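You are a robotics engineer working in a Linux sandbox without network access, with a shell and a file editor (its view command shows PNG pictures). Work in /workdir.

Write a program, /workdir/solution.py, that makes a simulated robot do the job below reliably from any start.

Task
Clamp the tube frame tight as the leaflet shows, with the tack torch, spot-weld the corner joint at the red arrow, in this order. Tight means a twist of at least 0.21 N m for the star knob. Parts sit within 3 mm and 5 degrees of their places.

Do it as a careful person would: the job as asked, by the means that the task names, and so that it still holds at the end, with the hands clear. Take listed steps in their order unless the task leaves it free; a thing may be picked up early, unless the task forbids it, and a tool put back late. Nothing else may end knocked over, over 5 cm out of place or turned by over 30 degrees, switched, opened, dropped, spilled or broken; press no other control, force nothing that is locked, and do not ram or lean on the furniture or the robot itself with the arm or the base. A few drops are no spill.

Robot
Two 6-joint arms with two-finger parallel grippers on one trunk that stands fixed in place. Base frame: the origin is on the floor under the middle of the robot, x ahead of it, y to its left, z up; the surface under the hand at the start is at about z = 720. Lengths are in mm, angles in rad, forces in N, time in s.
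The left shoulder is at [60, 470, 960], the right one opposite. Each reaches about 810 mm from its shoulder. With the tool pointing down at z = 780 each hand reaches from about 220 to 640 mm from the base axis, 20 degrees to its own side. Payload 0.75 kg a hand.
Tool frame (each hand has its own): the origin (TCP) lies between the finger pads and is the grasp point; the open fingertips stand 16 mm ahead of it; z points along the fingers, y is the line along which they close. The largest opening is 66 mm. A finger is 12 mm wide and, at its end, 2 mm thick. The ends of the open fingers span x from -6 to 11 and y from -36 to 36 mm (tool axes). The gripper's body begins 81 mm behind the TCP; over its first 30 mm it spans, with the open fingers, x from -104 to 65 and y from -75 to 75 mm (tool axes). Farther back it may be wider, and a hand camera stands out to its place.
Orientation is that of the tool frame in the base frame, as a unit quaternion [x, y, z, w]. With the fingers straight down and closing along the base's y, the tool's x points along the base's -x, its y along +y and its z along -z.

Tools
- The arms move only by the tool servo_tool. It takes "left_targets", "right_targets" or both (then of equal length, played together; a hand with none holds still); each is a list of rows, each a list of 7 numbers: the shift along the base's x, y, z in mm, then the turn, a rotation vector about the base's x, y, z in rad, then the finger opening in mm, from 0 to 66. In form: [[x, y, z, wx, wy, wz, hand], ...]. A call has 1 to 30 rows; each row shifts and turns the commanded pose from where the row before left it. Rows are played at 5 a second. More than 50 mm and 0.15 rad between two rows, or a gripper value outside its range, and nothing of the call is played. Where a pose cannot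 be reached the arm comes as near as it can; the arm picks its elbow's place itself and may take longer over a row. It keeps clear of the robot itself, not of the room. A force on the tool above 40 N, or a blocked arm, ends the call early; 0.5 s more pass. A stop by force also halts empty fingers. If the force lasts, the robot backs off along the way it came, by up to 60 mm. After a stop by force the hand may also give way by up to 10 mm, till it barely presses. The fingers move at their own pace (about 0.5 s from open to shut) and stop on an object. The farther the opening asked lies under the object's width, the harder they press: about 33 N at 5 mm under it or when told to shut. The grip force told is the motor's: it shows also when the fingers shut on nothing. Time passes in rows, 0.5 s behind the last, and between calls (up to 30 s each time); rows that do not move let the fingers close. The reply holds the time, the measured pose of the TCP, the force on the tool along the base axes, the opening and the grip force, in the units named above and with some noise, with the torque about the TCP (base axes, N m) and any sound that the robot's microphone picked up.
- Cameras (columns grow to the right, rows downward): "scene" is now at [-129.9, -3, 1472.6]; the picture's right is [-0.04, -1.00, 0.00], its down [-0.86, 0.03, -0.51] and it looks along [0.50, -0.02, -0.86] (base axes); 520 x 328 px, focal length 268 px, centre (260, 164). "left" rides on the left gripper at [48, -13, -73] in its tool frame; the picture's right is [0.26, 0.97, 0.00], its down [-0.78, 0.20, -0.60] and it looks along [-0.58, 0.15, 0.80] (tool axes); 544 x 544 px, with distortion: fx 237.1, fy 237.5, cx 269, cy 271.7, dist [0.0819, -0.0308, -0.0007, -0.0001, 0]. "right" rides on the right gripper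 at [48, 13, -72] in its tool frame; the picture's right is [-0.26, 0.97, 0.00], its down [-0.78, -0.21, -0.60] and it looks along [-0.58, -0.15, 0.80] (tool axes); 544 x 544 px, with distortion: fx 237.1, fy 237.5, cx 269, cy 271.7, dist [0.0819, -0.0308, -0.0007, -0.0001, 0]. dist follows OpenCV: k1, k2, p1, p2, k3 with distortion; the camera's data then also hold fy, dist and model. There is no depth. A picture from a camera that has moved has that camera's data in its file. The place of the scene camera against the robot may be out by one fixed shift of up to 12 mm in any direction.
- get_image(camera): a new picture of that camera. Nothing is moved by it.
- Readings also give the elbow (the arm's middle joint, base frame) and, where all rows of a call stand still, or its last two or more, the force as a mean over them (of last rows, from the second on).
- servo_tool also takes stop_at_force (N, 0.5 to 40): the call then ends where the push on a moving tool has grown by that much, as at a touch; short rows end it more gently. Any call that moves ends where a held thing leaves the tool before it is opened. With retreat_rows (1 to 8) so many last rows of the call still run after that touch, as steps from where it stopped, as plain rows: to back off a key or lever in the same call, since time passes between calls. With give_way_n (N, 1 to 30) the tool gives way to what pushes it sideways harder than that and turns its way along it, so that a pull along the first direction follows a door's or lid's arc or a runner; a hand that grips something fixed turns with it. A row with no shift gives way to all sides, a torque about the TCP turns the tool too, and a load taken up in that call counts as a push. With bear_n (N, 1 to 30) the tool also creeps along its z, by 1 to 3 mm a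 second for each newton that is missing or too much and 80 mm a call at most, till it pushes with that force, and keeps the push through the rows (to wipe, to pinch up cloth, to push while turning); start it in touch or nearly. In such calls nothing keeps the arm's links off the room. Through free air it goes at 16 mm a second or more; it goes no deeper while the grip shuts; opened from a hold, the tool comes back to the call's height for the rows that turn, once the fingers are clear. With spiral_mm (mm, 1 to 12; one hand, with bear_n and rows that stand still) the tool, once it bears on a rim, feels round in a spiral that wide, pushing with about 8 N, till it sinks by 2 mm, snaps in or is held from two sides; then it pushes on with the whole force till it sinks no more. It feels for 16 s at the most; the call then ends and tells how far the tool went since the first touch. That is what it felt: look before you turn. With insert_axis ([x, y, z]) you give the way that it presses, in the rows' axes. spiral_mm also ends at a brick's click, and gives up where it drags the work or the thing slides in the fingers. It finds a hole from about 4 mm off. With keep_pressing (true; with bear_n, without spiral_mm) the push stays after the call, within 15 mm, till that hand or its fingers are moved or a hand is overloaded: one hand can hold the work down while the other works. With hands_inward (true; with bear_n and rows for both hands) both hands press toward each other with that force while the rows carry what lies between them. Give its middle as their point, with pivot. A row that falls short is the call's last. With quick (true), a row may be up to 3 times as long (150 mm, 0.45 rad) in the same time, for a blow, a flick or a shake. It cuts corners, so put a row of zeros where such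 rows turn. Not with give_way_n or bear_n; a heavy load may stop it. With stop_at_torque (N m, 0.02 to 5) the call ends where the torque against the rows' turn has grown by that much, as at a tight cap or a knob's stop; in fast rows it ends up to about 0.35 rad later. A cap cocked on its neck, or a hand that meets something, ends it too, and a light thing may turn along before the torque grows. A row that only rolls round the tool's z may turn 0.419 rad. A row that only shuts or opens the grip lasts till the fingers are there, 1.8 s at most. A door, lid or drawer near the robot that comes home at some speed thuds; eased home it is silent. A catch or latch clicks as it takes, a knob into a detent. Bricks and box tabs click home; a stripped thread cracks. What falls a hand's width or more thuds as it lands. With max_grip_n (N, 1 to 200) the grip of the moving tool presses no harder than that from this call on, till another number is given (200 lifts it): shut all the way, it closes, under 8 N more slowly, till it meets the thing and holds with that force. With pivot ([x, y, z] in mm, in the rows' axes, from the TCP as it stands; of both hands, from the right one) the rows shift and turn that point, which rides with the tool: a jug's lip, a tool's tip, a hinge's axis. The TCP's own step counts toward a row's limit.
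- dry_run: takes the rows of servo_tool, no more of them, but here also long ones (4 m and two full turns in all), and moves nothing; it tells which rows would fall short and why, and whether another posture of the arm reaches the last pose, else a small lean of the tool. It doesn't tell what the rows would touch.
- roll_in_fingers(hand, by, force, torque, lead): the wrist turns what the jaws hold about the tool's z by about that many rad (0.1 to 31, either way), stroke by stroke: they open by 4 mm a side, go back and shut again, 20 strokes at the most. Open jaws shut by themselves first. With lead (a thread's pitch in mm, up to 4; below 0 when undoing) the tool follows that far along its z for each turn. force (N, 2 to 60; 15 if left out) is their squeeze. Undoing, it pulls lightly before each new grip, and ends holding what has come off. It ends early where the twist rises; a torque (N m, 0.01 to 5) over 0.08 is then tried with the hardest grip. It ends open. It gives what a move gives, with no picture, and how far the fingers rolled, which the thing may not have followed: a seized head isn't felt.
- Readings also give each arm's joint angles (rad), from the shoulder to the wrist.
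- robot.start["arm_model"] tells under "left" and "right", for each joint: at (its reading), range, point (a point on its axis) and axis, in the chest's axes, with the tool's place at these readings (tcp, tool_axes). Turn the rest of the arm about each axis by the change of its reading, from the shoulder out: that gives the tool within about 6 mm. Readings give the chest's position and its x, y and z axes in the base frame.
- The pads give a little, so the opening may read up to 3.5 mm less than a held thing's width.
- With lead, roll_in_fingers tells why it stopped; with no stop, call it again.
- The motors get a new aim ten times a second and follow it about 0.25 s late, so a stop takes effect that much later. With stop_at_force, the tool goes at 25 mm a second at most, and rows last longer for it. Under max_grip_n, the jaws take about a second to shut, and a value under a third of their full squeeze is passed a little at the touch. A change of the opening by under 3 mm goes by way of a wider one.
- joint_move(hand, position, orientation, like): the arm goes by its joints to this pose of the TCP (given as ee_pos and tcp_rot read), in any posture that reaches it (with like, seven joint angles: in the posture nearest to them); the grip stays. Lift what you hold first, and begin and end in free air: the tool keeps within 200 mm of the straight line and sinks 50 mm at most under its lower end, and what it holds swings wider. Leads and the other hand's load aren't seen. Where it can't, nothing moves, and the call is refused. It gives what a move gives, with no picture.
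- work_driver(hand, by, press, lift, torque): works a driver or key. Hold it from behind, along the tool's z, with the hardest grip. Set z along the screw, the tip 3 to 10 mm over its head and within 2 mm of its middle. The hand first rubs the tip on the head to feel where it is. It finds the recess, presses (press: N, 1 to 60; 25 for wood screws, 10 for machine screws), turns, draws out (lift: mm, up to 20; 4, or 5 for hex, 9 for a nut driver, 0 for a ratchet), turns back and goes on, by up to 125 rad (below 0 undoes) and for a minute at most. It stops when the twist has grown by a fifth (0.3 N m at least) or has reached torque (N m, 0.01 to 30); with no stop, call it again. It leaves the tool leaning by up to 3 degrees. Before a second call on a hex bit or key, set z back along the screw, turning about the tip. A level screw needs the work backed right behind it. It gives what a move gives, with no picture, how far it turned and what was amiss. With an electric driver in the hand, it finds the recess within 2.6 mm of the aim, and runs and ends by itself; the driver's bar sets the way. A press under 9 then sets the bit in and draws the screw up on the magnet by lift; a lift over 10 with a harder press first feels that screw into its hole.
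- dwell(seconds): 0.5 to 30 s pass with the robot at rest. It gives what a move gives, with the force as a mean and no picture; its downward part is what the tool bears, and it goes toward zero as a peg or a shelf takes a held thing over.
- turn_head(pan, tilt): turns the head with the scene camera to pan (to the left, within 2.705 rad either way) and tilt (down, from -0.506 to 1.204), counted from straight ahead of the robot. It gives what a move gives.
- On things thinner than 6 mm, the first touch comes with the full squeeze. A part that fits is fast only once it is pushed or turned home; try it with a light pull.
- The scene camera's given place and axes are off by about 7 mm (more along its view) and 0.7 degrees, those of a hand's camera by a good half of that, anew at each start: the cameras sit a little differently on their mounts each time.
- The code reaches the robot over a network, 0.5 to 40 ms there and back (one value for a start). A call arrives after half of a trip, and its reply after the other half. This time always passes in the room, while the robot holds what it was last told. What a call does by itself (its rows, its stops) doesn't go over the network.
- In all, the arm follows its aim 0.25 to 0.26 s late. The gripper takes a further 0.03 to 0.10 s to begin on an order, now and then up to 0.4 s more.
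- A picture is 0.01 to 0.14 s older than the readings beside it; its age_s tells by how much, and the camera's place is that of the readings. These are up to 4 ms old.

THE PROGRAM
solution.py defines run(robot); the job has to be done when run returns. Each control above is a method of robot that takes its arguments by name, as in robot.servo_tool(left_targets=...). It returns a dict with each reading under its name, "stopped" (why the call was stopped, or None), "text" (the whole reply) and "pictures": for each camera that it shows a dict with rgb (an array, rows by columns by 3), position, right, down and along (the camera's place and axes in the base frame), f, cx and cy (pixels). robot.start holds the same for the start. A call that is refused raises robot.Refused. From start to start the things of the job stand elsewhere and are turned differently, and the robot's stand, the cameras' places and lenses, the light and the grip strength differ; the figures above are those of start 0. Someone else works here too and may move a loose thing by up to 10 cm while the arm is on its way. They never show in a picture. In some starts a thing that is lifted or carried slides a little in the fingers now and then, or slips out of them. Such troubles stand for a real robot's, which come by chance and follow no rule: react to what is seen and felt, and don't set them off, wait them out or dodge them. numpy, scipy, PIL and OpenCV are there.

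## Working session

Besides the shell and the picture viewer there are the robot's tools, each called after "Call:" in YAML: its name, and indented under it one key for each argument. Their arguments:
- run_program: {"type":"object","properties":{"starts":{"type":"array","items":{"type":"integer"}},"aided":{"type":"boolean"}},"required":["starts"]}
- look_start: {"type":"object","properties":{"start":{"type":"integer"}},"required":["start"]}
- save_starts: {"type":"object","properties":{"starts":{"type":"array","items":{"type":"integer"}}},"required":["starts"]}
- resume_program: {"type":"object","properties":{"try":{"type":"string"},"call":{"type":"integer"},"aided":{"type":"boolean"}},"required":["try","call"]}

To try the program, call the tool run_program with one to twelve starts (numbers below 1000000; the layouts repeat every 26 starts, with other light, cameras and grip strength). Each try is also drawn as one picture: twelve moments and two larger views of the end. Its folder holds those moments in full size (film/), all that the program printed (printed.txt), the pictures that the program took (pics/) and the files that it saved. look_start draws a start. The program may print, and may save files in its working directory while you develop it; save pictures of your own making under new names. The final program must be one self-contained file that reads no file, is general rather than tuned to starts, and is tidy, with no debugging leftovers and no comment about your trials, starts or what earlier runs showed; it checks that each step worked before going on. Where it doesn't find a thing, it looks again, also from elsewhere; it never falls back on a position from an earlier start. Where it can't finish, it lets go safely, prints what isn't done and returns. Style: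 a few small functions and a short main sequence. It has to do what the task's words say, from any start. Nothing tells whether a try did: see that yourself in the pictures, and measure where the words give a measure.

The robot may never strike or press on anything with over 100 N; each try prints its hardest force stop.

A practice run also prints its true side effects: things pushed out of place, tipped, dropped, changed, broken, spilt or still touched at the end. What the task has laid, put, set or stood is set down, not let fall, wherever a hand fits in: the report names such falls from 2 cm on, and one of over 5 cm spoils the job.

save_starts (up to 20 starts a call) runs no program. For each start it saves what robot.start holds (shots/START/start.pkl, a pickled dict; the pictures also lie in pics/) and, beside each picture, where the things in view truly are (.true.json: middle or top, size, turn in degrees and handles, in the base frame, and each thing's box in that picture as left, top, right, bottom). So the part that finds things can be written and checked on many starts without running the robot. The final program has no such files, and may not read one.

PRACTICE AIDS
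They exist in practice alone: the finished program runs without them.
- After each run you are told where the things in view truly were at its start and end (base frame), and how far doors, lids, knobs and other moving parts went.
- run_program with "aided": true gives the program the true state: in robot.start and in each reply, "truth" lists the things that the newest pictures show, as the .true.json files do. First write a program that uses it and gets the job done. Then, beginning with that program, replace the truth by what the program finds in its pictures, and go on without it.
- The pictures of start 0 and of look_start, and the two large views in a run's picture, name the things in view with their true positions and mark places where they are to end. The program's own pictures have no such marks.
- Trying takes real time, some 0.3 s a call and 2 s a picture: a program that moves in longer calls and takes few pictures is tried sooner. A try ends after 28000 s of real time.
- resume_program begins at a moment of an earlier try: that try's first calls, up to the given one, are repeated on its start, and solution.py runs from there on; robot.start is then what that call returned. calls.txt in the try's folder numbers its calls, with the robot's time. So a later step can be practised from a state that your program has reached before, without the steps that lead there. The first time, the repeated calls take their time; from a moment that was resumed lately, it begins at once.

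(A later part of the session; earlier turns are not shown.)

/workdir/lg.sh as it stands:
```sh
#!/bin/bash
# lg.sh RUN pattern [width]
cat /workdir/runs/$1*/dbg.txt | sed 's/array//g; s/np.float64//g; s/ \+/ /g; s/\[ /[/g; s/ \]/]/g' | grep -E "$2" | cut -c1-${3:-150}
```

View /workdir/tmp/b.png

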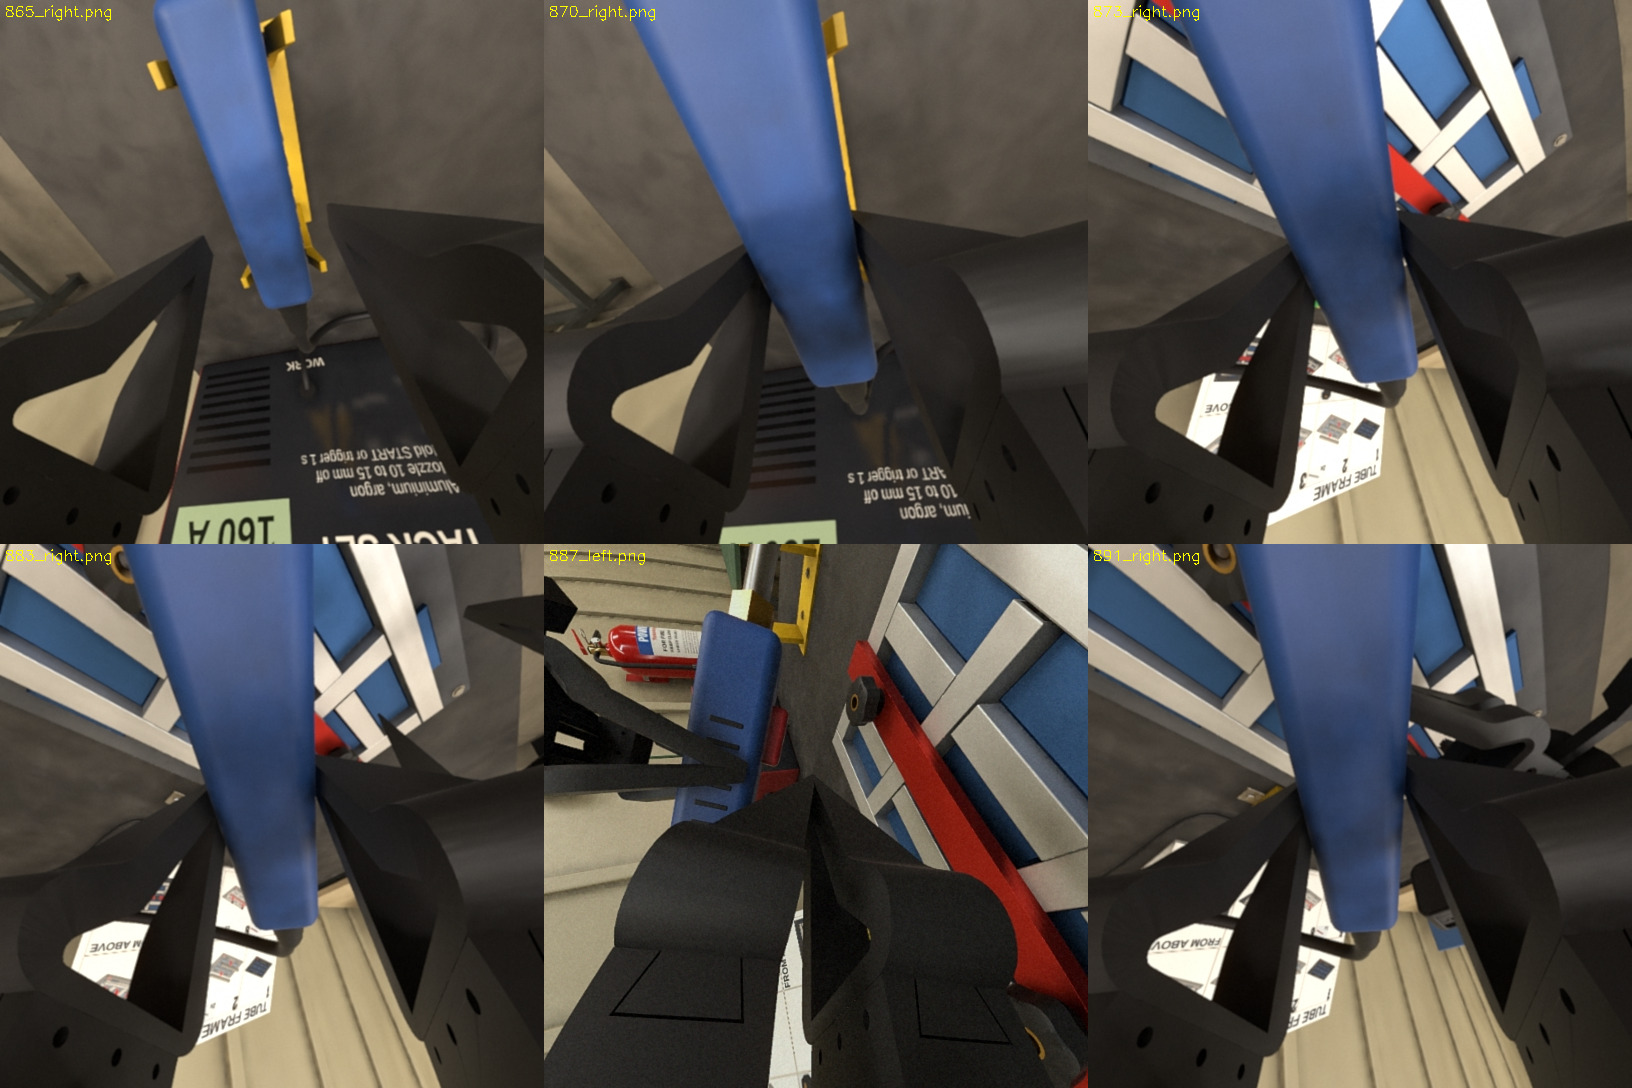

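```bash
cd /workdir; for r in 163 170; do ls runs/060_start$r/pics | grep png | sort -n | tail -50 | tr '\n' ' '; echo; tail -135 runs/060_start$r/calls.txt | awk '{printf "%s %s %s; ", $1,$2,substr($4,1,3)}'; echo; echo; done
```

```text
1164_right.png 1166_right.png 1170_right.png 1177_right.png 1181_right.png 1189_right.png 1195_right.png 1202_right.png 1213_right.png 1215_right.png 1295_right.png 1297_right.png 1312_right.png 1314_right.png 1316_right.png 1321_right.png 1324_right.png 1327_left.png 1329_left.png 1330_right.png 1333_right.png 1334_left.png 1338_right.png 1341_right.png 1344_right.png 1347_right.png 1350_right.png 1353_right.png 1356_right.png 1359_right.png 1362_right.png 1365_right.png 1371_right.png 1378_right.png 1381_scene.png 1383_right.png 1385_right.png 1387_right.png 1392_right.png 1395_right.png 1398_left.png 1400_left.png 1401_right.png 1404_right.png 1405_left.png 1409_right.png 1412_right.png 1415_right.png 1423_right.png 1430_right.png 
1231 2226.0 ser; 1232 2226.0 get; 1233 2228.6 ser; 1234 2229.3 ser; 1235 2230.4 ser; 1236 2231.3 ser; 1237 2232.0 ser; 1238 2232.9 ser; 1239 2233.7 ser; 1240 2234.4 ser; 1241 2235.1 ser; 1242 2235.9 ser; 1243 2236.6 ser; 1244 2237.5 ser; 1245 2239.2 ser; 1246 2244.2 ser; 1247 2244.2 get; 1248 2246.1 ser; 1249 2246.1 get; 1250 2248.2 ser; 1251 2248.2 get; 1252 2249.2 ser; 1253 2250.6 ser; 1254 2251.5 ser; 1255 2253.6 ser; 1256 2253.6 get; 1257 2257.0 ser; 1258 2258.1 ser; 1259 2258.1 get; 1260 2264.8 ser; 1261 2266.3 ser; 1262 2266.3 get; 1263 2271.8 ser; 1264 2271.8 get; 1265 2271.8 get; 1266 2273.1 ser; 1267 2278.4 ser; 1268 2278.4 get; 1269 2278.5 get; 1270 2280.1 ser; 1271 2281.6 ser; 1272 2282.3 ser; 1273 2282.3 get; 1274 2284.1 ser; 1275 2284.8 ser; 1276 2284.8 get; 1277 2286.3 ser; 1278 2287.1 ser;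 1279 2287.1 get; 1280 2288.6 ser; 1281 2289.3 ser; 1282 2289.3 get; 1283 2290.9 ser; 1284 2291.6 ser; 1285 2291.6 get; 1286 2293.4 ser; 1287 2294.1 ser; 1288 2294.1 get; 1289 2295.5 ser; 1290 2296.2 ser; 1291 2296.2 get; 1292 2297.8 ser; 1293 2298.5 ser; 1294 2298.5 get; 1295 2299.8 ser; 1296 2300.6 ser; 1297 2300.6 get; 1298 2302.2 ser; 1299 2302.9 ser; 1300 2302.9 get; 1301 2305.5 ser; 1302 2307.0 ser; 1303 2312.6 ser; 1304 2315.7 ser; 1305 2317.2 ser; 1306 2317.2 get; 1307 2318.8 ser; 1308 2320.7 ser; 1309 2321.4 ser; 1310 2322.3 ser; 1311 2324.4 ser; 1312 2327.8 ser; 1313 2327.8 get; 1314 2331.4 ser; 1315 2331.4 get; 1316 2334.1 ser; 1317 2334.1 get; 1318 2335.9 ser; 1319 2335.9 get; 1320 2338.2 ser; 1321 2338.2 get; 1322 2339.3 ser; 1323 2340.6 ser; 1324 2341.5 ser; 1325 2343.6 ser; 1326 2343.6 get; 1327 2347.0 ser; 1328 2348.1 ser; 1329 2348.1 get; 1330 2354.9 ser; 1331 2356.4 ser; 1332 2356.4 get; 1333 2361.7 ser; 1334 2361.7 get; 1335 2361.7 get; 1336 2363.2 ser; 1337 2368.6 ser; 1338 2368.6 get; 1339 2368.7 get; 1340 2370.3 ser; 1341 2371.8 ser; 1342 2372.6 ser; 1343 2372.6 get; 1344 2374.2 ser; 1345 2374.9 ser; 1346 2374.9 get; 1347 2376.6 ser; 1348 2377.3 ser; 1349 2377.3 get; 1350 2381.7 ser; 1351 2383.0 ser; 1352 2385.5 ser; 1353 2387.0 ser; 1354 2392.5 ser; 1355 2395.7 ser; 1356 2397.2 ser; 1357 2397.2 get; 1358 2398.8 ser; 1359 2400.7 ser; 1360 2401.4 ser; 1361 2402.3 ser; 1362 2404.4 ser; 1363 2407.7 ser; 1364 2407.7 get; 1365 2411.3 ser; 

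627_left.png 629_left.png 633_right.png 635_right.png 645_right.png 648_right.png 658_right.png 665_right.png 674_right.png 692_left.png 694_left.png 790_left.png 792_left.png 806_right.png 808_right.png 818_right.png 822_right.png 831_right.png 833_right.png 912_right.png 914_right.png 924_right.png 926_right.png 928_right.png 934_right.png 937_right.png 940_left.png 942_left.png 943_right.png 946_right.png 947_left.png 957_right.png 963_right.png 965_scene.png 967_right.png 969_right.png 971_right.png 977_right.png 980_right.png 983_left.png 985_left.png 986_right.png 989_right.png 990_left.png 994_right.png 997_right.png 1000_right.png 1003_right.png 1011_right.png 1018_right.png 
825 1486.2 ser; 826 1491.2 ser; 827 1491.9 ser; 828 1497.6 ser; 829 1498.6 ser; 830 1499.7 ser; 831 1500.8 ser; 832 1502.0 ser; 833 1503.1 ser; 834 1504.2 ser; 835 1505.3 ser; 836 1506.5 ser; 837 1507.8 ser; 838 1508.9 ser; 839 1510.1 ser; 840 1511.0 ser; 841 1516.7 ser; 842 1517.7 ser; 843 1518.8 ser; 844 1519.9 ser; 845 1521.0 ser; 846 1522.2 ser; 847 1523.3 ser; 848 1524.4 ser; 849 1525.8 ser; 850 1527.0 ser; 851 1528.5 ser; 852 1537.6 ser; 853 1537.7 get; 854 1539.9 ser; 855 1539.9 get; 856 1542.5 ser; 857 1543.2 ser; 858 1544.3 ser; 859 1545.8 ser; 860 1546.5 ser; 861 1547.2 ser; 862 1548.1 ser; 863 1549.9 ser; 864 1555.0 ser; 865 1555.0 get; 866 1557.0 ser; 867 1557.0 get; 868 1559.1 ser; 869 1559.1 get; 870 1560.3 ser; 871 1561.2 ser; 872 1562.5 ser; 873 1564.0 ser; 874 1566.1 ser; 875 1566.1 get; 876 1569.3 ser; 877 1570.6 ser; 878 1570.6 get; 879 1577.4 ser; 880 1578.9 ser; 881 1578.9 get; 882 1584.2 ser; 883 1584.2 get; 884 1584.3 get; 885 1585.6 ser; 886 1591.0 ser; 887 1591.0 get; 888 1591.1 get; 889 1592.7 ser; 890 1593.6 ser; 891 1594.6 ser; 892 1597.1 ser; 893 1598.5 ser; 894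 1604.0 ser; 895 1607.3 ser; 896 1608.7 ser; 897 1608.7 get; 898 1610.7 ser; 899 1611.4 ser; 900 1612.3 ser; 901 1614.5 ser; 902 1617.6 ser; 903 1617.6 get; 904 1620.8 ser; 905 1620.8 get; 906 1623.2 ser; 907 1623.2 get; 908 1625.0 ser; 909 1625.0 get; 910 1627.2 ser; 911 1627.3 get; 912 1628.3 ser; 913 1629.9 ser; 914 1630.8 ser; 915 1631.7 ser; 916 1633.9 ser; 917 1633.9 get; 918 1637.1 ser; 919 1638.4 ser; 920 1638.4 get; 921 1645.1 ser; 922 1646.7 ser; 923 1646.7 get; 924 1651.9 ser; 925 1652.0 get; 926 1652.0 get; 927 1653.3 ser; 928 1658.6 ser; 929 1658.7 get; 930 1658.7 get; 931 1660.3 ser; 932 1661.8 ser; 933 1662.5 ser; 934 1662.6 get; 935 1664.1 ser; 936 1664.9 ser; 937 1664.9 get; 938 1666.5 ser; 939 1667.3 ser; 940 1667.3 get; 941 1668.9 ser; 942 1669.6 ser; 943 1669.6 get; 944 1674.0 ser; 945 1675.3 ser; 946 1677.9 ser; 947 1679.4 ser; 948 1684.9 ser; 949 1688.3 ser; 950 1689.6 ser; 951 1689.6 get; 952 1691.2 ser; 953 1693.2 ser; 954 1693.9 ser; 955 1694.8 ser; 956 1696.9 ser; 957 1700.3 ser; 958 1700.3 get; 959 1703.7 ser; 
```

```bash
cd /workdir; ls runs | tail -75 | tr '\n' ' '; echo; cat runs/05[3-9]*/printed.txt runs/060*/printed.txt | grep -E "^Looking|^Stopped" | sort | uniq -c | sort -rn; echo; grep -l "knob slipped\|torch slipped" runs/*/printed.txt; sed -n 1,20p src/c_parts.py; sed -n 64,400p src/c_parts.py
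```

```text
051_start32 051_start33 051_start35 051_start42 051_start43 052_start53 052_start54 052_start55 052_start56 052_start57 052_start60 052_start61 052_start62 052_start63 052_start64 052_start66 052_start67 053_start68 053_start69 053_start70 053_start71 053_start72 053_start73 053_start75 053_start76 053_start77 053_start85 053_start87 053_start93 054_start1 054_start11 054_start16 054_start17 054_start2 055_start11 055_start16 055_start4 055_start8 056_start105 056_start106 056_start107 056_start108 056_start109 056_start110 056_start112 056_start114 056_start115 056_start116 056_start118 056_start120 058_start110 059_start121 059_start122 059_start123 059_start124 059_start125 059_start126 059_start127 059_start128 059_start129 059_start137 059_start139 059_start145 060_start159 060_start161 060_start163 060_start166 060_start170 060_start171 060_start173 060_start175 060_start176 060_start178 060_start180 060_start181 
     17 Looking again: the knob is not tight yet.
     12 Looking again: the long tube is not where it was.
     10 Looking again: the tack torch is not where it was.
     10 Looking again: the cross tube slipped out.
     10 Looking again: no short tube is within reach.
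     10 Looking again: no long tube is within reach.
      9 Looking again: no clamp bar is within reach.
      7 Looking again: the short tube slipped out.
      6 Looking again: the cross tube is not where it was.
      6 Looking again: the cross tube is not in its seat.
      4 Looking again: the short tube is not where it was.
      4 Looking again: the clamp bar slipped out.
      4 Looking again: the clamp bar is not in its seat.
      3 Stopped, as too many troubles. Not done: lay tubes, lay bar, tighten knobs, tack joint
      3 Looking again: no bead shows on the joint.
      2 Looking again: the star knob slipped out.
      2 Looking again: the long tube slipped out.
      2 Looking again: the long tube is not in its seat.
      2 Looking again: the fingers did not get down to the short tube.
      2 Looking again: the cross tube had to be pushed clear.
      2 Looking again: the bar does not go over the studs.
      1 Stopped, as too many troubles. Not done: tighten knobs, tack joint
      1 Stopped, as too many troubles. Not done: tack joint
      1 Stopped, as too many troubles. Not done: lay bar, tighten knobs, tack joint
      1 Stopped, as the jig with its arrow, the torch and START are not all to be seen. Not done: set up, lay tubes, lay bar, tighten knobs, tack joint
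      1 Looking again: the star knob is not where it was.
      1 Looking again: the fingers did not get down to the star knob.
      1 Looking again: the fingers did not get down to the clamp bar.

runs/053_start69/printed.txt
runs/060_start163/printed.txt


# ---------------------------------------------------------------- parts

SIZES = {"long tube": (320, 20, 20), "cross tube": (159, 20, 20), "short tube": (79, 20, 20),
         "clamp bar": (320, 25, 10), "star knob": (32, 32, 20),
         "tack torch": (134, 32, 36), "nozzle": (46, 17, 17), "start button": (26, 26, 16)}
COUNTS = {"long tube": 2, "cross tube": 4, "short tube": 6, "clamp bar": 1, "star knob": 2, "tack torch": 1}
HOLE, RING, FILLETED = 5.0, 6.0, (1, 0.985, 0.91)
BARS = ("clamp bar", "long tube", "cross tube", "short tube")
MAP = np.arange(-290, 340, 2.5), np.arange(-595, 595, 2.5)
NOZZLE = shift(-155.5, 0, -57.5) @ ry(-57 * DEG) @ shift(x=23)
TORCH_ENDS = [span(-130, -65, -7, 7, -11, 8), (NOZZLE @ shift(x=6), np.array([29, 8, 8])), span(65, 110, -9, 9, -9, 9)]
TORCH_HEIGHT, BUTTON_HEIGHT = 90.2, 33.0
BALL = np.array([(a * c, a * s, b) for a, b in circle(16) for c, s in circle(16)[:8]])
ROUNDED = {"tack torch": np.concatenate([corner + 6.5 * BALL for corner in grid((-60.5, 60.5), (-9.5, 9.5), (-11.5, 11.5))]),
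           "nozzle": np.array([(x, *r * way) for x, r in ((-23, 6.3), (-12, 8.3), (23, 8.5)) for way in circle(32)])}


class Part:
def paint_of(pic, kind):
    """A picture in which parts of this kind are bright: by their metal, colour or brass ring."""
    red, green, blue = cv2.split(pic.rgb)
    if kind == "star knob":
        return red - np.median(((red + 1) / (blue + 1))[(pic.grey > 25) & (pic.hidden == 0)]) * blue
    if kind == "nozzle":
        return 300 * (red - green) / (red + green + 60)
    return {"clamp bar": red - green + 40, "tack torch": blue - red}.get(kind, pic.rgb.min(2))


def rim(x, z, radius, outward):
    return [[(x + radius * u, radius * v, z), (-v, u, 0), (outward * u, outward * v, 0)] for u, v in circle(24)]


def silhouette(points, eye):
    """Edge samples round a convex body as the eye sees it."""
    seen = (points - eye) @ np.linalg.svd(eye[None])[2].T
    hull = points[cv2.convexHull((seen[:, 1:] / seen[:, :1]).astype(np.float32), returnPoints=False)[:, 0]]
    hull = np.r_[hull, hull[:1]]
    way = np.r_[0, np.cumsum(norm(np.diff(hull, axis=0), axis=1))]
    ring = np.array([np.interp(np.arange(0, way[-1], 2.0), way, column) for column in hull.T]).T
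    along = np.roll(ring, -1, 0) - np.roll(ring, 1, 0)
    out = np.cross(along, ring - eye)
    out *= np.sign((out * ring).sum(1, keepdims=True)) / norm(out, axis=1, keepdims=True)
    return np.stack([ring, along / norm(along, axis=1, keepdims=True), out], 1)


def box_edges(part, eye):
    """Edge samples of the top face, its holes and the feet of the faces turned to the eye (in the part's frame),
    the edge that each belongs to, and for each edge how many pixels it may seem to lie off."""
    a, b, c = part.half
    if part.kind == "star knob":
        return np.array(rim(0, c, RING, 1)), np.full(24, 4), np.ones(6)
    if part.kind in ROUNDED:
        edges = silhouette(ROUNDED[part.kind], eye)
        edges = edges[edges[:, 0, 0] < a - 2] if part.kind == "nozzle" else edges
        return edges, np.where(abs(edges[:, 2, 0]) > 0.3, 5, 4), np.full(6, 0.3)
    edges = outline(rectangle(-a, a, -b, b, c), 3.0, 2.5)
    group = np.round(np.arctan2(edges[:, 2, 1], edges[:, 2, 0]) / (np.pi / 2)).astype(int) % 4
    edges[group % 2 == 1, 0] *= FILLETED if "tube" in part.kind else 1
    turned = np.array([eye[0] - a, eye[1] - b, -eye[0] - a, -eye[1] - b])
    side = turned[group] > np.where(group % 2, 6, 25)
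    foot = edges[side] * [1, 1, -1] - [[0, 0, 0], [0, 0, 0], [0, 0, 1]]
    holes = rim(-100, c, HOLE, -1) + rim(100, c, HOLE, -1) if part.kind == "clamp bar" and norm(eye) < 500 else []
    blur = np.r_[np.where(turned > -2, 1.0, 0.2), 1.0, 1.0]
    return np.array([*edges, *foot, *holes]), np.r_[group, 5 - group[side] % 2, [5] * len(holes)].astype(int), blur


class Outline:
    """The edges of a part as one picture shows them."""

    def __init__(self, pic, part, boxes, ends):
        self.pic, self.view, self.field = pic, inv(pic.pose) @ part.pose, -paint_of(pic, part.kind)
        self.edges, self.group, blur = box_edges(part, inv(self.view)[:3, 3])
        self.blur = blur * min(pic.focal[0] / norm(self.view[:3, 3]) + 0.2, 1.5)
        self.end = np.isin(self.group, (0, 2, 5))
        eye, points = pic.pose[:3, 3], apply(part.pose, self.edges[:, 0])
        blend = behind(eye, eye + 4 * (points - eye), [(pose, half + 4) for pose, half in boxes if "tube" in part.kind])
        self.clear = ~behind(eye, points, boxes) & ~(self.end & {"all": False, "clear": blend, "none": True}[ends])

    def search(self, x, reach):
        at, self.normal = edge_pixels(self.pic, self.view @ twist(x), self.edges)
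        self.found, height = find_steps(self.field, at, self.normal, reach)
        self.shown = self.clear & self.pic.shows(at + 2 * self.normal) & self.pic.shows(at - 2 * self.normal)
        self.weight = np.sqrt(np.clip(height / 40, 0, 1)) * (self.shown & (height > 7))

    def errors(self, x, bias):
        off = self.pic.pixels(apply(self.view @ twist(x), self.edges[:, 0])) - self.found
        return ((off * self.normal).sum(1) - bias[self.group]) * self.weight


def fit_box(pics, part, sigma, reaches, boxes=(), ends="all"):
    """Moves a part, within sigma along and about its own axes, onto its edges in the pictures; of its ends
    "all", "none" or those count that stand "clear" of the boxes behind them.
    Gives the share of its visible edges that were found: that of its sides or of its ends, if less."""
    outlines, x = [Outline(pic, part, boxes, ends) for pic in pics], np.zeros(6 + 6 * len(pics))

    def errors(x):
        return np.concatenate([o.errors(x[:6], bias) for o, bias in zip(outlines, x[6:].reshape(-1, 6))])

    def every(name):
        return np.concatenate([getattr(o, name) for o in outlines])

    for reach in reaches:
        for o in outlines:
            o.search(x[:6], reach)
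        if np.count_nonzero(every("weight")) < 12:
            return 0.0
        x, _ = solve(errors, x, np.r_[sigma, every("blur")], max(reach / 5, 0.4))
    good, shown, end = abs(errors(x)) < 0.9 * every("weight"), every("shown"), every("end")
    part.pose = part.pose @ twist(x[:6])
    part.info = (int((shown & ~end).sum()), int((good & ~end).sum()), int((shown & end).sum()), int((good & end).sum()))  #DBG
    sides, tips = ((good & which).sum() / (shown & which).sum() if (shown & which).sum() > 3 else 0.6 for which in (~end, end))
    return min(sides, 1.4 * tips)


def on_bench(points):
    """Which points lie on the bench, in front of the leaflet and the welder."""
    x, y = points[..., 0], points[..., 1]
    return (x > -285) & (x < np.where(y > 30, 265, 335)) & (abs(y) < 620)


def heights_under(points, supports):
    """The height of the topmost of these level boxes under each point."""
    heights = np.full(len(points), TABLE)
    for pose, half in supports:
        over = (abs(apply(inv(pose), points))[:, :2] <= half[:2]).all(1)
        heights[over] = np.maximum(heights[over], pose[2, 3] + half[2])
    return heights


def lay(kind, x, y, yaw, supports):
    """A part lying on what is there; it slants if that leaves its middle lower."""
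    part = Part(kind, flat(x, y, 0, yaw))
    points = part.points * [0.95, 0.5, 0]
    heights = heights_under(apply(part.pose, points), supports)
    slants = np.arange(-30, 30.1, 0.5) * DEG * (kind != "star knob")
    middles = (heights + np.sin(slants)[:, None] * points[:, 0]).max(1) + abs(slants)
    part.pose = flat(x, y, middles.min(), yaw) @ ry(slants[middles.argmin()]) @ shift(z=part.half[2])
    return part


def paint_map(pic, kind, height, boxes):
    """The bench from above at that height: 1 where the kind's paint shows, -1 where none does,
    and 0 where nothing is seen but one of the boxes or something wide and bright.
    The bar's paint also stands out from the boxes behind it."""
    points, eye, depth = grid(*MAP, [height]), pic.pose[:3, 3], 0.85 if kind == "clamp bar" else 2
    pixels, bench = pic.project(points), on_bench(points)
    told = pic.shows(pixels) & bench
    told[told] = ~behind(eye, eye + depth * (points[told] - eye), [(pose, half + 4) for pose, half in boxes])
    paint = sample(paint_of(pic, kind), pixels)
    paint = told * np.clip(1.4 * (paint / np.percentile(paint[told] if told.any() else 1, 45) - 2), -1, 1)
    paint, bright = (np.float32(values).reshape(len(MAP[0]), -1) for values in (paint, (paint > 0) | ~bench))
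    return paint * (cv2.dilate(cv2.blur(bright, (31, 31)), np.ones((21, 21))) < 0.75)


def guess_bars(pic, kind, height, boxes):
    """Where the picture shows strips as large as this kind's top, the best first: their ends' pixels and their match."""
    length, width, _ = np.array(SIZES[kind]) / 2
    paint, steps = paint_map(pic, kind, height, boxes), np.arange(-(length // 2.5) - 5, length // 2.5 + 6) * 2.5
    best, yaws = np.zeros_like(paint), np.zeros_like(paint)
    for yaw in np.arange(0, np.pi, 6 / length):
        along, aside, _ = abs(apply(rz(-yaw), grid(steps, steps, [0]))).T.reshape(3, len(steps), -1)
        core, beyond = (along < length) & (aside < width - 3), (abs(along - length - 6) < 5) & (aside < width - 3)
        beside = (along < length) & (abs(aside - width - 5) < 3)
        core, beyond, beside = (mask / mask.sum() for mask in (core, beyond, beside))
        fill = cv2.filter2D(np.minimum(paint, 3 * paint), -1, core, borderType=cv2.BORDER_CONSTANT)
        match = (fill > 0.25) * (fill - cv2.filter2D(paint, -1, 0.3 * (beyond + beside), borderType=cv2.BORDER_CONSTANT))
        yaws[match > best], best = yaw, np.maximum(best, match)
    peaks = np.argwhere((best > 0.35) & (best >= cv2.dilate(best, np.ones((9, 9)))))
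    for i, j in sorted(peaks, key=lambda at: -best[tuple(at)])[:12]:
        yield pic.project(apply(flat(MAP[0][i], MAP[1][j], height, yaws[i, j]), [(-length, 0, 0), (length, 0, 0)])), best[i, j]


def lay_under(pic, kind, pixels, height, supports):
    """A part lying so that its top's ends, which are about that high, show at these pixels."""
    heights = np.full((2, 1), height)
    for _ in range(3):
        a, b = pic.on_plane(pixels, heights)
        part = lay(kind, *(a + b)[:2] / 2, np.arctan2(*(b - a)[1::-1]), supports)
        heights = apply(part.pose, part.half * [(-1, 0, 1), (1, 0, 1)])[:, 2:]
    return part


def overlap(a, b):
    return distance_to(a.box, apply(b.pose, box_points(b.half * [1, 0, 0], 8))).min() < 3


def fit_lying(pics, part, boxes, along=12, aside=10, ends="all"):
    """Moves a lying part that may be so many mm off onto its edges, and gives how well it fits.
    Two pictures also tell its height and slant."""
    reach = max(aside * pics[0].focal[0] / norm(part.pose[:3, 3] - pics[0].pose[:3, 3]), 3)
    uneven = 4.0 if len(pics) > 1 else 0.01
    sigma = np.array([along, aside, uneven, 1e-5, uneven / part.half[0], aside / 100])
    return fit_box(pics, part, sigma, (reach, max(reach / 2.5, 2), min(reach / 2, 2)), boxes, ends)


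def find_bars(pics, kind, boxes, supports):
    """The tubes or the bar that the pictures show besides the boxes, the clearest first."""
    found, thick = [], SIZES[kind][2]
    for pic, height in itertools.product(pics, (TABLE + thick, 12 + thick)):
        for pixels, match in guess_bars(pic, kind, height, boxes):
            for part in (lay_under(pic, kind, pixels, start, supports) for start in (height, height + 12)):
                fit = fit_lying(pics, part, boxes, ends="all" if part.on_table else "clear")
                part.score = fit + match - part.pose[2, 3] / 100
                found += [part] if fit > 0.45 and fit + match > 1.2 else []
    parts = []
    for part in sorted(found, key=lambda part: -part.score):
        if not any(overlap(part, other) for other in parts):
            parts.append(part)
    return parts


def fills_seat(pic, tube):
    """Whether a tube's seat shows something brighter or redder than the bare plate."""
    top = apply(tube.pose, grid(np.linspace(-0.9, 0.9, 15), [0], [1]) * tube.half)
    plate = grid((-125, 125), range(-180, 181, 20), [0])
    top, plate = (np.median(sample(pic.rgb @ [2.0, -1, 0], pic.project(points))) for points in (top, plate))
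    return top > 1.45 * plate


def find_torch(pic):
    """The torch in its stand, by its blue handle; None if the picture does not show it."""
    for patch in blobs(pic.blueness() > 0.12, 60):
        centre, size, angle = cv2.minAreaRect(pic.on_plane(patch, TORCH_HEIGHT)[:, :2].astype(np.float32))
        torch = Part("tack torch", flat(*centre, TORCH_HEIGHT, wrap((angle + 90 * (size[0] < size[1])) * DEG, np.pi)))
        if 120 < max(size) < 190 and on_bench(torch.pose[:3, 3]):
            if fit_box([pic], torch, np.array([12, 12, 0.01, 1e-5, 1e-5, 0.1]), (4, 2, 1.5)) > 0.6:
                return torch


def find_button(pic):
    """The green START button; None if the picture does not show it."""
    red, green, blue = cv2.split(pic.rgb)
    for patch in sorted(blobs(green > 1.15 * np.maximum(red, blue) + 8, 5), key=len, reverse=True):
        centre = pic.on_plane(patch, BUTTON_HEIGHT).mean(0)
        if on_bench(centre):
            return Part("start button", shift(*centre))


def find_joint(pic):
    """The top of the frame's corner joint at the red arrow on the plate; None if no arrow shows."""
    points = grid(range(-134, 135, 2), range(-190, 191, 2), [0])
    red = points[sample(paint_of(pic, "nozzle"), pic.project(points)) > 55]
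    return np.r_[np.sign(np.median(red[:, :2], 0)) * (80, 150), 20] if len(red) > 30 else None


def find_knobs(pic, spot, supports, boxes):
    """The knobs whose brass rings and dark holes show about a spot, besides the boxes; the clearest first."""
    steps = np.arange(-220, 221)
    pixels = pic.project(grid(steps, steps, [0]) + (*spot, TABLE + 20)).reshape(len(steps), len(steps), 2)
    brass = np.where(pic.shows(pixels), sample(paint_of(pic, "star knob"), pixels), 0).astype(np.float32)
    grey = sample(pic.grey, pixels)

    def moved(image, offset):
        return cv2.warpAffine(image, np.c_[np.eye(2), offset], image.shape)

    rises = [moved(brass, 4.9 * way) - np.maximum(moved(brass, 9.2 * way), brass) for way in circle(12)]
    dark = grey < 0.5 * np.median([moved(grey, 9.2 * way) for way in circle(8)], 0)
    score, knobs = np.partition(rises, 2, axis=0)[2] * dark, []
    for patch in blobs(score > 7, 1):
        v, u = patch[score[patch[:, 1], patch[:, 0]].argmax()]
        for height in (TABLE, 0, BLOCK_TOP, 20, 30):
            knob = lay("star knob", *pic.on_plane(pixels[u, v], height + 20)[:2], 0, supports)
            if knob.pose[2, 3] - 10 < height + 1:
                knob.score = score[u, v]
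                knobs += [] if behind(pic.pose[:3, 3], apply(knob.pose, [(0, 0, 10)]), boxes)[0] else [knob]
                break
    return sorted(knobs, key=lambda knob: -knob.score)
```

```bash
cd /workdir; ls runs/060_start176/pics | grep png | sort -n | sed -n '185,330p' | sed 's/.png//' | tr '\n' ' '
```

```text
645_right 647_right 651_right 653_right 657_right 659_right 662_right 664_right 670_right 672_right 678_right 680_right 684_right 686_right 693_right 695_right 697_right 699_right 705_right 708_right 716_scene 718_right 720_right 726_right 728_right 730_right 734_right 736_right 740_right 742_right 746_right 748_right 753_right 755_right 760_right 762_right 764_right 766_right 769_right 771_right 774_right 776_right 779_right 781_right 785_right 787_right 789_right 791_right 793_right 795_right 798_right 800_right 802_right 804_right 807_right 809_right 811_right 813_right 820_right 822_right 825_right 827_right 831_right 833_right 836_right 839_right 845_scene 847_right 849_right 854_right 857_right 859_right 863_right 865_right 868_right 870_right 875_right 877_right 879_right 886_right 888_right 891_right 893_right 901_right 904_right 916_right 918_right 1021_right 1023_right 1035_right 1037_right 1048_right 1052_right 1060_right 1062_right 1141_right 1143_right 1152_right 1154_right 1157_right 1162_right 1165_right 1168_left 1170_left 1171_right 1174_right 1175_left 1180_right 1188_right 1195_right 
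```

```bash
cd /workdir; python3 tmp/fin.py 060_start176 726 736 740 742 879 886
```

```text
(no output)
```

View /workdir/tmp/a.png

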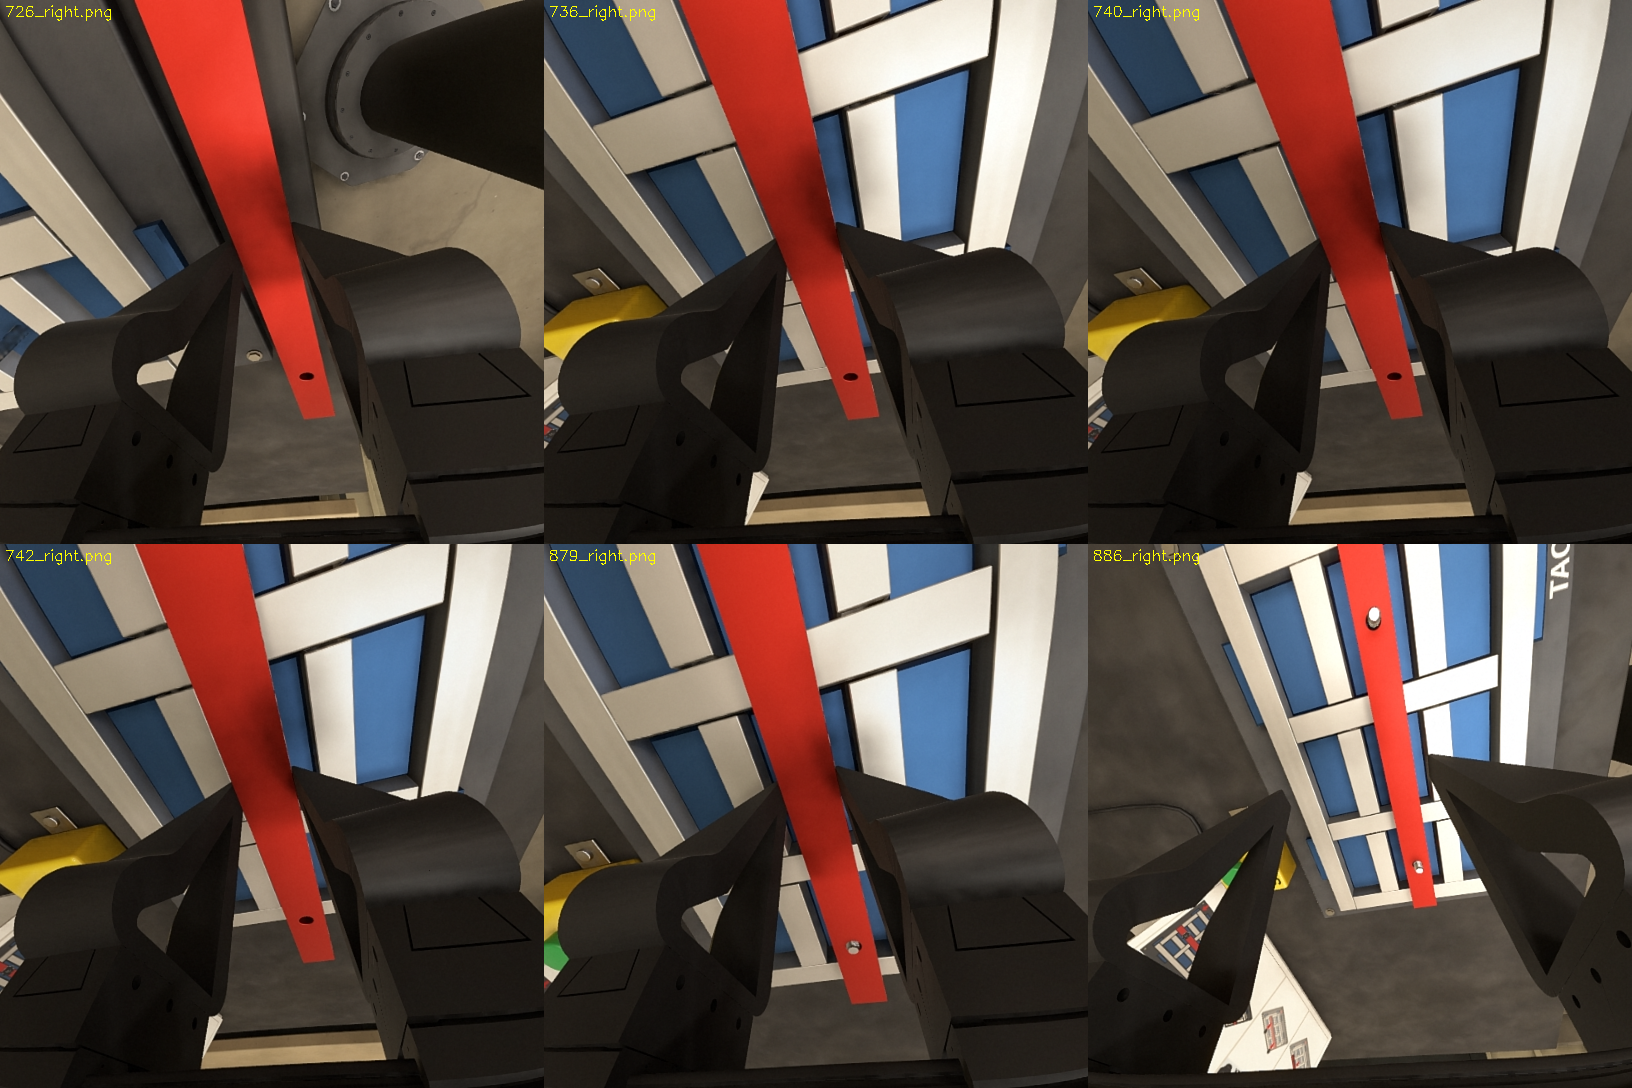

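```bash
cd /workdir; cat dbg.py | head -90; for r in runs/059_start* runs/056_start*; do b=$(basename $r); echo "== $b"; ./lg.sh $b "" 220 | awk '/LEG clamp/{f=1} /LEG star/{f=0} f' | grep -E "LEG|watch|lowered" | awk '/LEG/{print} /watch/{w=$0} /lowered/{n++; if(n<2) print "   ", w} END{print "    lowered", n}' | sed 's/cost.*\] \(True\|\[\)/\1/' | cut -c1-170; done
```

```text
import pickle, time, traceback, os, json
import numpy as np
class Logged:
    """dev wrapper: logs calls and replies without pixels"""
    def __init__(s, robot):
        s._r=robot; s.log=[]; s.start=robot.start; s.Refused=robot.Refused; s.n=0; s.extra=[]; s.t=robot.start.get('t',0); s.tr=robot.start.get('truth'); s.J=None; s.g=None
    def __getattr__(s,name):
        f=getattr(s._r,name)
        def call(**kw):
            rep=f(**kw); s.n+=1; s.t=rep.get('t',s.t)
            s.tr=rep.get('truth') or s.tr
            s.log.append((s.n,name,kw,{k:v for k,v in rep.items() if k!='pictures'}))
            for l in rep['text'].split('\n'):
                if any(w in l for w in ('sound','heard','click','thud','crack')): s.g['log']('SOUND',l)
            return rep
        return call
    def stamp(s): return f'[{s.n} {s.t:.0f}s]'
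    def note(s,**kw): s.extra.append((s.n,kw))
    def things(s):
        t=s.tr
        if not t: return []
        if isinstance(t,dict): t=t.get('things') or sum((v if isinstance(v,list) else v.get('things',[]) for v in t.values()),[])
        return t
    def truth(s,part):
        if not s.tr: return ''
        b=s.g['CELL'].base; o=np.linalg.inv(b)[:3,3]
        J=np.array([round((o[0]-15)/50)*50+15,round((o[1]-40)/50)*50+40,732])
        c=[t for t in s.things() if t['name']==part.kind]
        if not c: return 'T?'
        t=min(c,key=lambda t:np.linalg.norm(np.array(t['centre'])-J-part.pose[:3,3]))
        yaw=np.degrees(np.arctan2(part.pose[1,0],part.pose[0,0]))
        return f"T-err {part.pose[:3,3]-(np.array(t['centre'])-J)} yaw {(yaw-t['yaw']+90)%180-90:.1f} tilt {t.get('tilt')}/{np.degrees(np.arccos(min(part.pose[2,2],1))):.1f}"
    def checkpoint(s,cell):
        r=cell.robot
        cell.robot=None
        for a in cell.arms: a.robot=None
        st=dict(cell={k:v for k,v in cell.__dict__.items() if k not in('arms','left','right','parts','gone')},
                parts=[dict(p.__dict__) for p in cell.parts],
                arms=[{k:(v if k!='load' else (cell.parts.index(v) if v in cell.parts else None)) for k,v in a.__dict__.items() if k not in('reply','way_back')} for a in cell.arms])
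        cell.robot=r
        for a in cell.arms: a.robot=r
        pickle.dump(st,open(f'state_{s.n}.pkl','wb')); s.g['log']('CHECKPOINT',s.n,'t',s.t); s.dump()
    def dump(s): pickle.dump((s.log,s.extra),open('log.pkl','wb'))
def restore(g,robot,f):
    st=pickle.load(open(f,'rb'))
    cell=g['Cell'].__new__(g['Cell']); cell.__dict__.update(st['cell']); cell.robot=robot; cell.parts=[]; cell.gone=[]; cell.surveys=2; cell.__dict__.setdefault('gains',1)
    for d in st['parts']:
        p=g['Part'](d['kind'],d['pose']); p.__dict__.update(d); cell.parts.append(p)
    cell.button=g['Part']('start button',st['button']) if st.get('button') is not None else None
    cell.arms=[]
    for d in st['arms']:
        a=g['Arm'].__new__(g['Arm']); a.__dict__.update(d); a.__dict__.setdefault('gains',1); a.robot=robot; a.load=None if d['load'] is None else cell.parts[d['load']]; a.reply=robot.start; cell.arms.append(a)
    cell.left,cell.right=cell.arms
    return cell
def run(robot,g):
    robot=Logged(robot); robot.g=g; g['LOG']=open('dbg.txt','w'); t0=time.time()
    try:
        if robot.start.get('t',0)>0 and 'RESUME' in g:
            g['CELL']=cell=restore(g,robot,g['RESUME']); g['resumed'](cell)
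        else:
            g['CELL']=cell=g['Cell'](robot); g['job'](cell)
    except BaseException:
        traceback.print_exc(file=g['LOG']); print(traceback.format_exc()[-400:])
    finally:
        robot.dump(); print('real',round(time.time()-t0),'s'); g['LOG'].close()
def _yaw(s,part):
    t=s.log[-1][3].get('truth')
    if not t: return ''
    b=s.g['CELL'].base; o=np.linalg.inv(b)[:3,3]
    J=np.array([round((o[0]-15)/50)*50+15,round((o[1]-40)/50)*50+40,732])
    c=[x for x in t if x['name']==part.kind and np.linalg.norm(np.array(x['centre'])-J-part.pose[:3,3])<30]
    return [(x['yaw'],x['centre'][2]-732) for x in c]
Logged.yaw=_yaw
def _torch(s):
    rep=next(l[3] for l in s.log[::-1] if 'right_ee_pos' in l[3]); t=rep.get('truth') or []
    g=s.g; b=g['CELL'].base; o=np.linalg.inv(b)[:3,3]
    J=np.array([round((o[0]-15)/50)*50+15,round((o[1]-40)/50)*50+40,732])
    R=g['CELL'].right; q=R.backward(_read(rep,'right')); out=[(R.pose_at(q)@R.hold@g['MOUTH'])[:3,3],rep['right_ft_force'][2]] if R.load else []
    return out+[(x['yaw'],x['tilt'],np.array(x['handles'][0])-J) for x in t if x['name']=='tack torch']
def _read(rep,side):
    from scipy.spatial.transform import Rotation
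    P=np.eye(4); P[:3,3]=rep[side+'_ee_pos']; P[:3,:3]=Rotation.from_quat(rep[side+'_tcp_rot']).as_matrix(); return P
Logged.torch=_torch
== 059_start121
[524 882s] LEG clamp bar [0. 0.] from [102. 489. -7.] left s 0.0 lean 0.0 [-163. 80. -7.]
[540 916s] LEG clamp bar [0. 0.] from [-163. 80. -7.] right s 0.0 lean 0.0 True
    [559 947s] watch 0 1.0 (125, 125, 33, 33) [0.35 -0. -0.07 0. -0.25 0.02] T-err [0.3 -1.09 -0.17] yaw 0.2 tilt 0/0.2
    lowered 1
== 059_start122
[565 979s] LEG clamp bar [0. 0.] from [49. 465. -7.] left s -25.0 lean 12.0 [-58. 50. 25.]
[582 1009s] LEG clamp bar [0. 0.] from [-58. 50. 25.] right s 0.0 lean -20.0 True
    [604 1044s] watch 0 1.0 (134, 134, 24, 24) [-0.29 0.01 0.12 -0. -0.03 0.02] T-err [-0.18 -1.05 -1.85] yaw 0.1 tilt 0/0.1
    lowered 1
== 059_start123
    lowered 
== 059_start124
[547 912s] LEG clamp bar [0. 0.] from [33. 452. -7.] left s 0.0 lean 0.0 [-163. 80. -7.]
[564 950s] LEG clamp bar [0. 0.] from [-163. 80. -7.] right s 0.0 lean 0.0 True
[583 985s] LEG clamp bar [0. 0.] from [-165. 74. -8.] right s 0.0 lean 0.0 True
    [604 1019s] watch 0 1.0 (128, 128, 33, 33) [0.62 -0.01 -0.46 0. 0.32 -0.02] T-err [-0.15 -1.19 -1.] yaw 0.0 tilt 1/0.4
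    lowered 1
== 059_start125
[448 736s] LEG clamp bar [0. 0.] from [11. 500. -7.] left s 0.0 lean -10.0 True
    [465 761s] watch 0 1.0 (132, 132, 33, 33) [0.26 0. -0.47 -0. -0.06 0.05] T-err [-0.33 -1.33 -0.63] yaw -0.0 tilt 0/0.2
    lowered 1
== 059_start126
[478 811s] LEG clamp bar [0. 0.] from [22. 435. -7.] left s 0.0 lean -10.0 True
[498 838s] LEG clamp bar [0. 0.] from [18. 434. -8.] left s 0.0 lean -10.0 True
    [515 867s] watch 0 1.0 (130, 130, 33, 33) [-0.03 0.01 -0.01 -0. 0.02 -0.01] T-err [0.07 -1.23 -0.15] yaw -0.2 tilt 0/0.2
    lowered 1
== 059_start127
[463 786s] LEG clamp bar [0. 0.] from [-5. 514. -7.] left s 0.0 lean -10.0 True
    [482 811s] watch 0 0.98 (132, 130, 33, 33) [-0.05 0. 0.06 0. -0.01 -0.01] T-err [0.38 -0.04 -0.51] yaw -0.2 tilt 0/0.2
    lowered 1
== 059_start128
[566 956s] LEG clamp bar [0. 0.] from [64. 456. -7.] left s 0.0 lean -10.0 True
    [583 980s] watch 0 1.0 (133, 133, 33, 33) [0.25 0.01 -0.12 -0. 0.25 -0.05] T-err [0.78 -1.54 0.41] yaw -0.1 tilt 0/0.2
    lowered 1
== 059_start129
[528 879s] LEG clamp bar [0. 0.] from [-10. 474. -7.] left s 25.0 lean -28.0 True
    [548 908s] watch 0 1.0 (125, 125, 33, 33) [0.35 0.01 -0.41 -0. 0.21 -0.01] T-err [0.37 -0.88 -0.49] yaw -0.0 tilt 0/0.2
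    lowered 1
== 059_start137
    lowered 
== 059_start139
[457 792s] LEG clamp bar [0. 0.] from [73. 475. -7.] left s -50.0 lean 33.0 True
    [474 828s] watch 0 0.81 (104, 104, 57, 33) [0.1 -0.01 -0.06 0. 0.02 0.01] T-err [0.21 -1.12 -1.58] yaw -0.1 tilt 1/0.4
    lowered 1
== 059_start145
[498 862s] LEG clamp bar [0. 0.] from [-1. 485. -7.] left s 0.0 lean 0.0 [-163. 80. -7.]
[514 894s] LEG clamp bar [0. 0.] from [-163. 80. -7.] right s 25.0 lean -10.0 True
    [532 923s] watch 0 0.99 (114, 113, 33, 33) [0.2 -0.01 -1.21 0. -2.69 -0.04] T-err [-0.17 1.07 -0.12] yaw 0.1 tilt 3/2.5
[558 955s] LEG clamp bar [0. 0.] from [1. -0. 34.] right s 0.0 lean -20.0 True
[588 994s] LEG clamp bar [0. 0.] from [0. -0. 34.] right s 0.0 lean -20.0 True
    lowered 5
== 056_start105
[420 690s] LEG clamp bar [0. 0.] from [96. 456. -7.] left s 0.0 lean -10.0 True
    [430 707s] watch 0 1.0 (120, 120, 33, 33) [0.92 -0.21 0.36 0.01 -0.39 -0.02] T-err [1.27 0.6 -1.5] yaw -0.3 tilt 0/0.2
[459 751s] LEG clamp bar [0. 0.] from [-4. 15. 24.] left s 0.0 lean -20.0 True
    lowered 4
== 056_start106
[483 882s] LEG clamp bar [0. 0.] from [25. 496. -7.] left s 0.0 lean -10.0 True
    [496 904s] watch 0 1.0 (134, 134, 33, 33) [0.31 -0. -0.22 0. 0.08 -0.04] T-err [-0.36 -0.03 -0.57] yaw -0.4 tilt 1/1.0
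    lowered 1
== 056_start107
[496 833s] LEG clamp bar [0. 0.] from [54. 496. -7.] left s 0.0 lean -20.0 True
    [510 859s] watch 0 1.0 (132, 132, 33, 33) [0.23 0.01 -0.06 -0. 0.01 -0.01] T-err [0.03 -0.5 -0.11] yaw -0.2 tilt 1/0.6
    lowered 1
== 056_start108
[448 774s] LEG clamp bar [0. 0.] from [96. 524. -7.] left s 0.0 lean -10.0 True
    [462 798s] watch 0 1.0 (121, 121, 33, 33) [0.77 0. -0.5 -0. -0.08 -0.] T-err [0.57 -1.95 0.2] yaw -0.2 tilt 0/0.4
    lowered 1
== 056_start109
[448 733s] LEG clamp bar [0. 0.] from [5. 498. -7.] left s 0.0 lean -20.0 True
    [463 760s] watch 0 1.0 (129, 129, 33, 33) [0.33 0.01 -0.16 -0. 0.07 -0.01] T-err [0.35 -1.24 0.38] yaw -0.3 tilt 1/0.5
    lowered 1
== 056_start110
[492 805s] LEG clamp bar [0. 0.] from [9. 466. -7.] left s 0.0 lean -28.0 True
    [511 834s] watch 0 1.0 (111, 111, 24, 24) [0.16 0. -0.24 -0. -0.13 0.] T-err [0.96 -1.42 -0.75] yaw -0.3 tilt 1/0.7
    lowered 1
== 056_start112
    lowered 
== 056_start114
[519 854s] LEG clamp bar [0. 0.] from [9. 526. -7.] left s 0.0 lean -20.0 True
    [533 879s] watch 0 1.0 (129, 129, 33, 32) [0.58 0. -0.7 -0. 0.48 0.03] T-err [0.24 -0.16 -0.44] yaw -0.3 tilt 0/0.4
    lowered 1
== 056_start115
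[440 702s] LEG clamp bar [0. 0.] from [56. 486. -7.] left s 0.0 lean -10.0 True
    [454 726s] watch 0 1.0 (133, 133, 33, 33) [0.5 0. -0.2 -0. -0.02 -0.01] T-err [0.49 -0.96 -0.6] yaw 0.0 tilt 0/0.1
    lowered 1
== 056_start116
[477 815s] LEG clamp bar [0. 0.] from [74. 507. -7.] left s 0.0 lean -10.0 True
    [491 840s] watch 0 1.0 (130, 130, 33, 33) [-0.62 -0. -2.56 -0. 0.28 0.02] T-err [1.05 -2.88 2.2] yaw 0.1 tilt 0/0.3
    lowered 1
== 056_start118
[480 802s] LEG clamp bar [0. 0.] from [4. 479. -7.] left s 0.0 lean -28.0 True
[500 833s] LEG clamp bar [0. 0.] from [1. 480. -8.] left s 0.0 lean -28.0 True
[514 860s] LEG clamp bar [0. 0.] from [0. 482. -8.] left s 0.0 lean -28.0 True
    [529 888s] watch 0 1.0 (124, 124, 24, 24) [-0.08 0. 0.01 -0. -0.11 0.01] T-err [-0.12 -0.38 -0.2] yaw -0.2 tilt 0/0.2
    lowered 1
== 056_start120
[513 854s] LEG clamp bar [0. 0.] from [12. 532. -7.] left s 0.0 lean 0.0 True
    [526 875s] watch 0 1.0 (125, 125, 33, 33) [0.21 0. -0.22 -0. -0.06 -0.01] T-err [0.66 1.17 -0.51] yaw 0.1 tilt 1/0.6
    lowered 1
```

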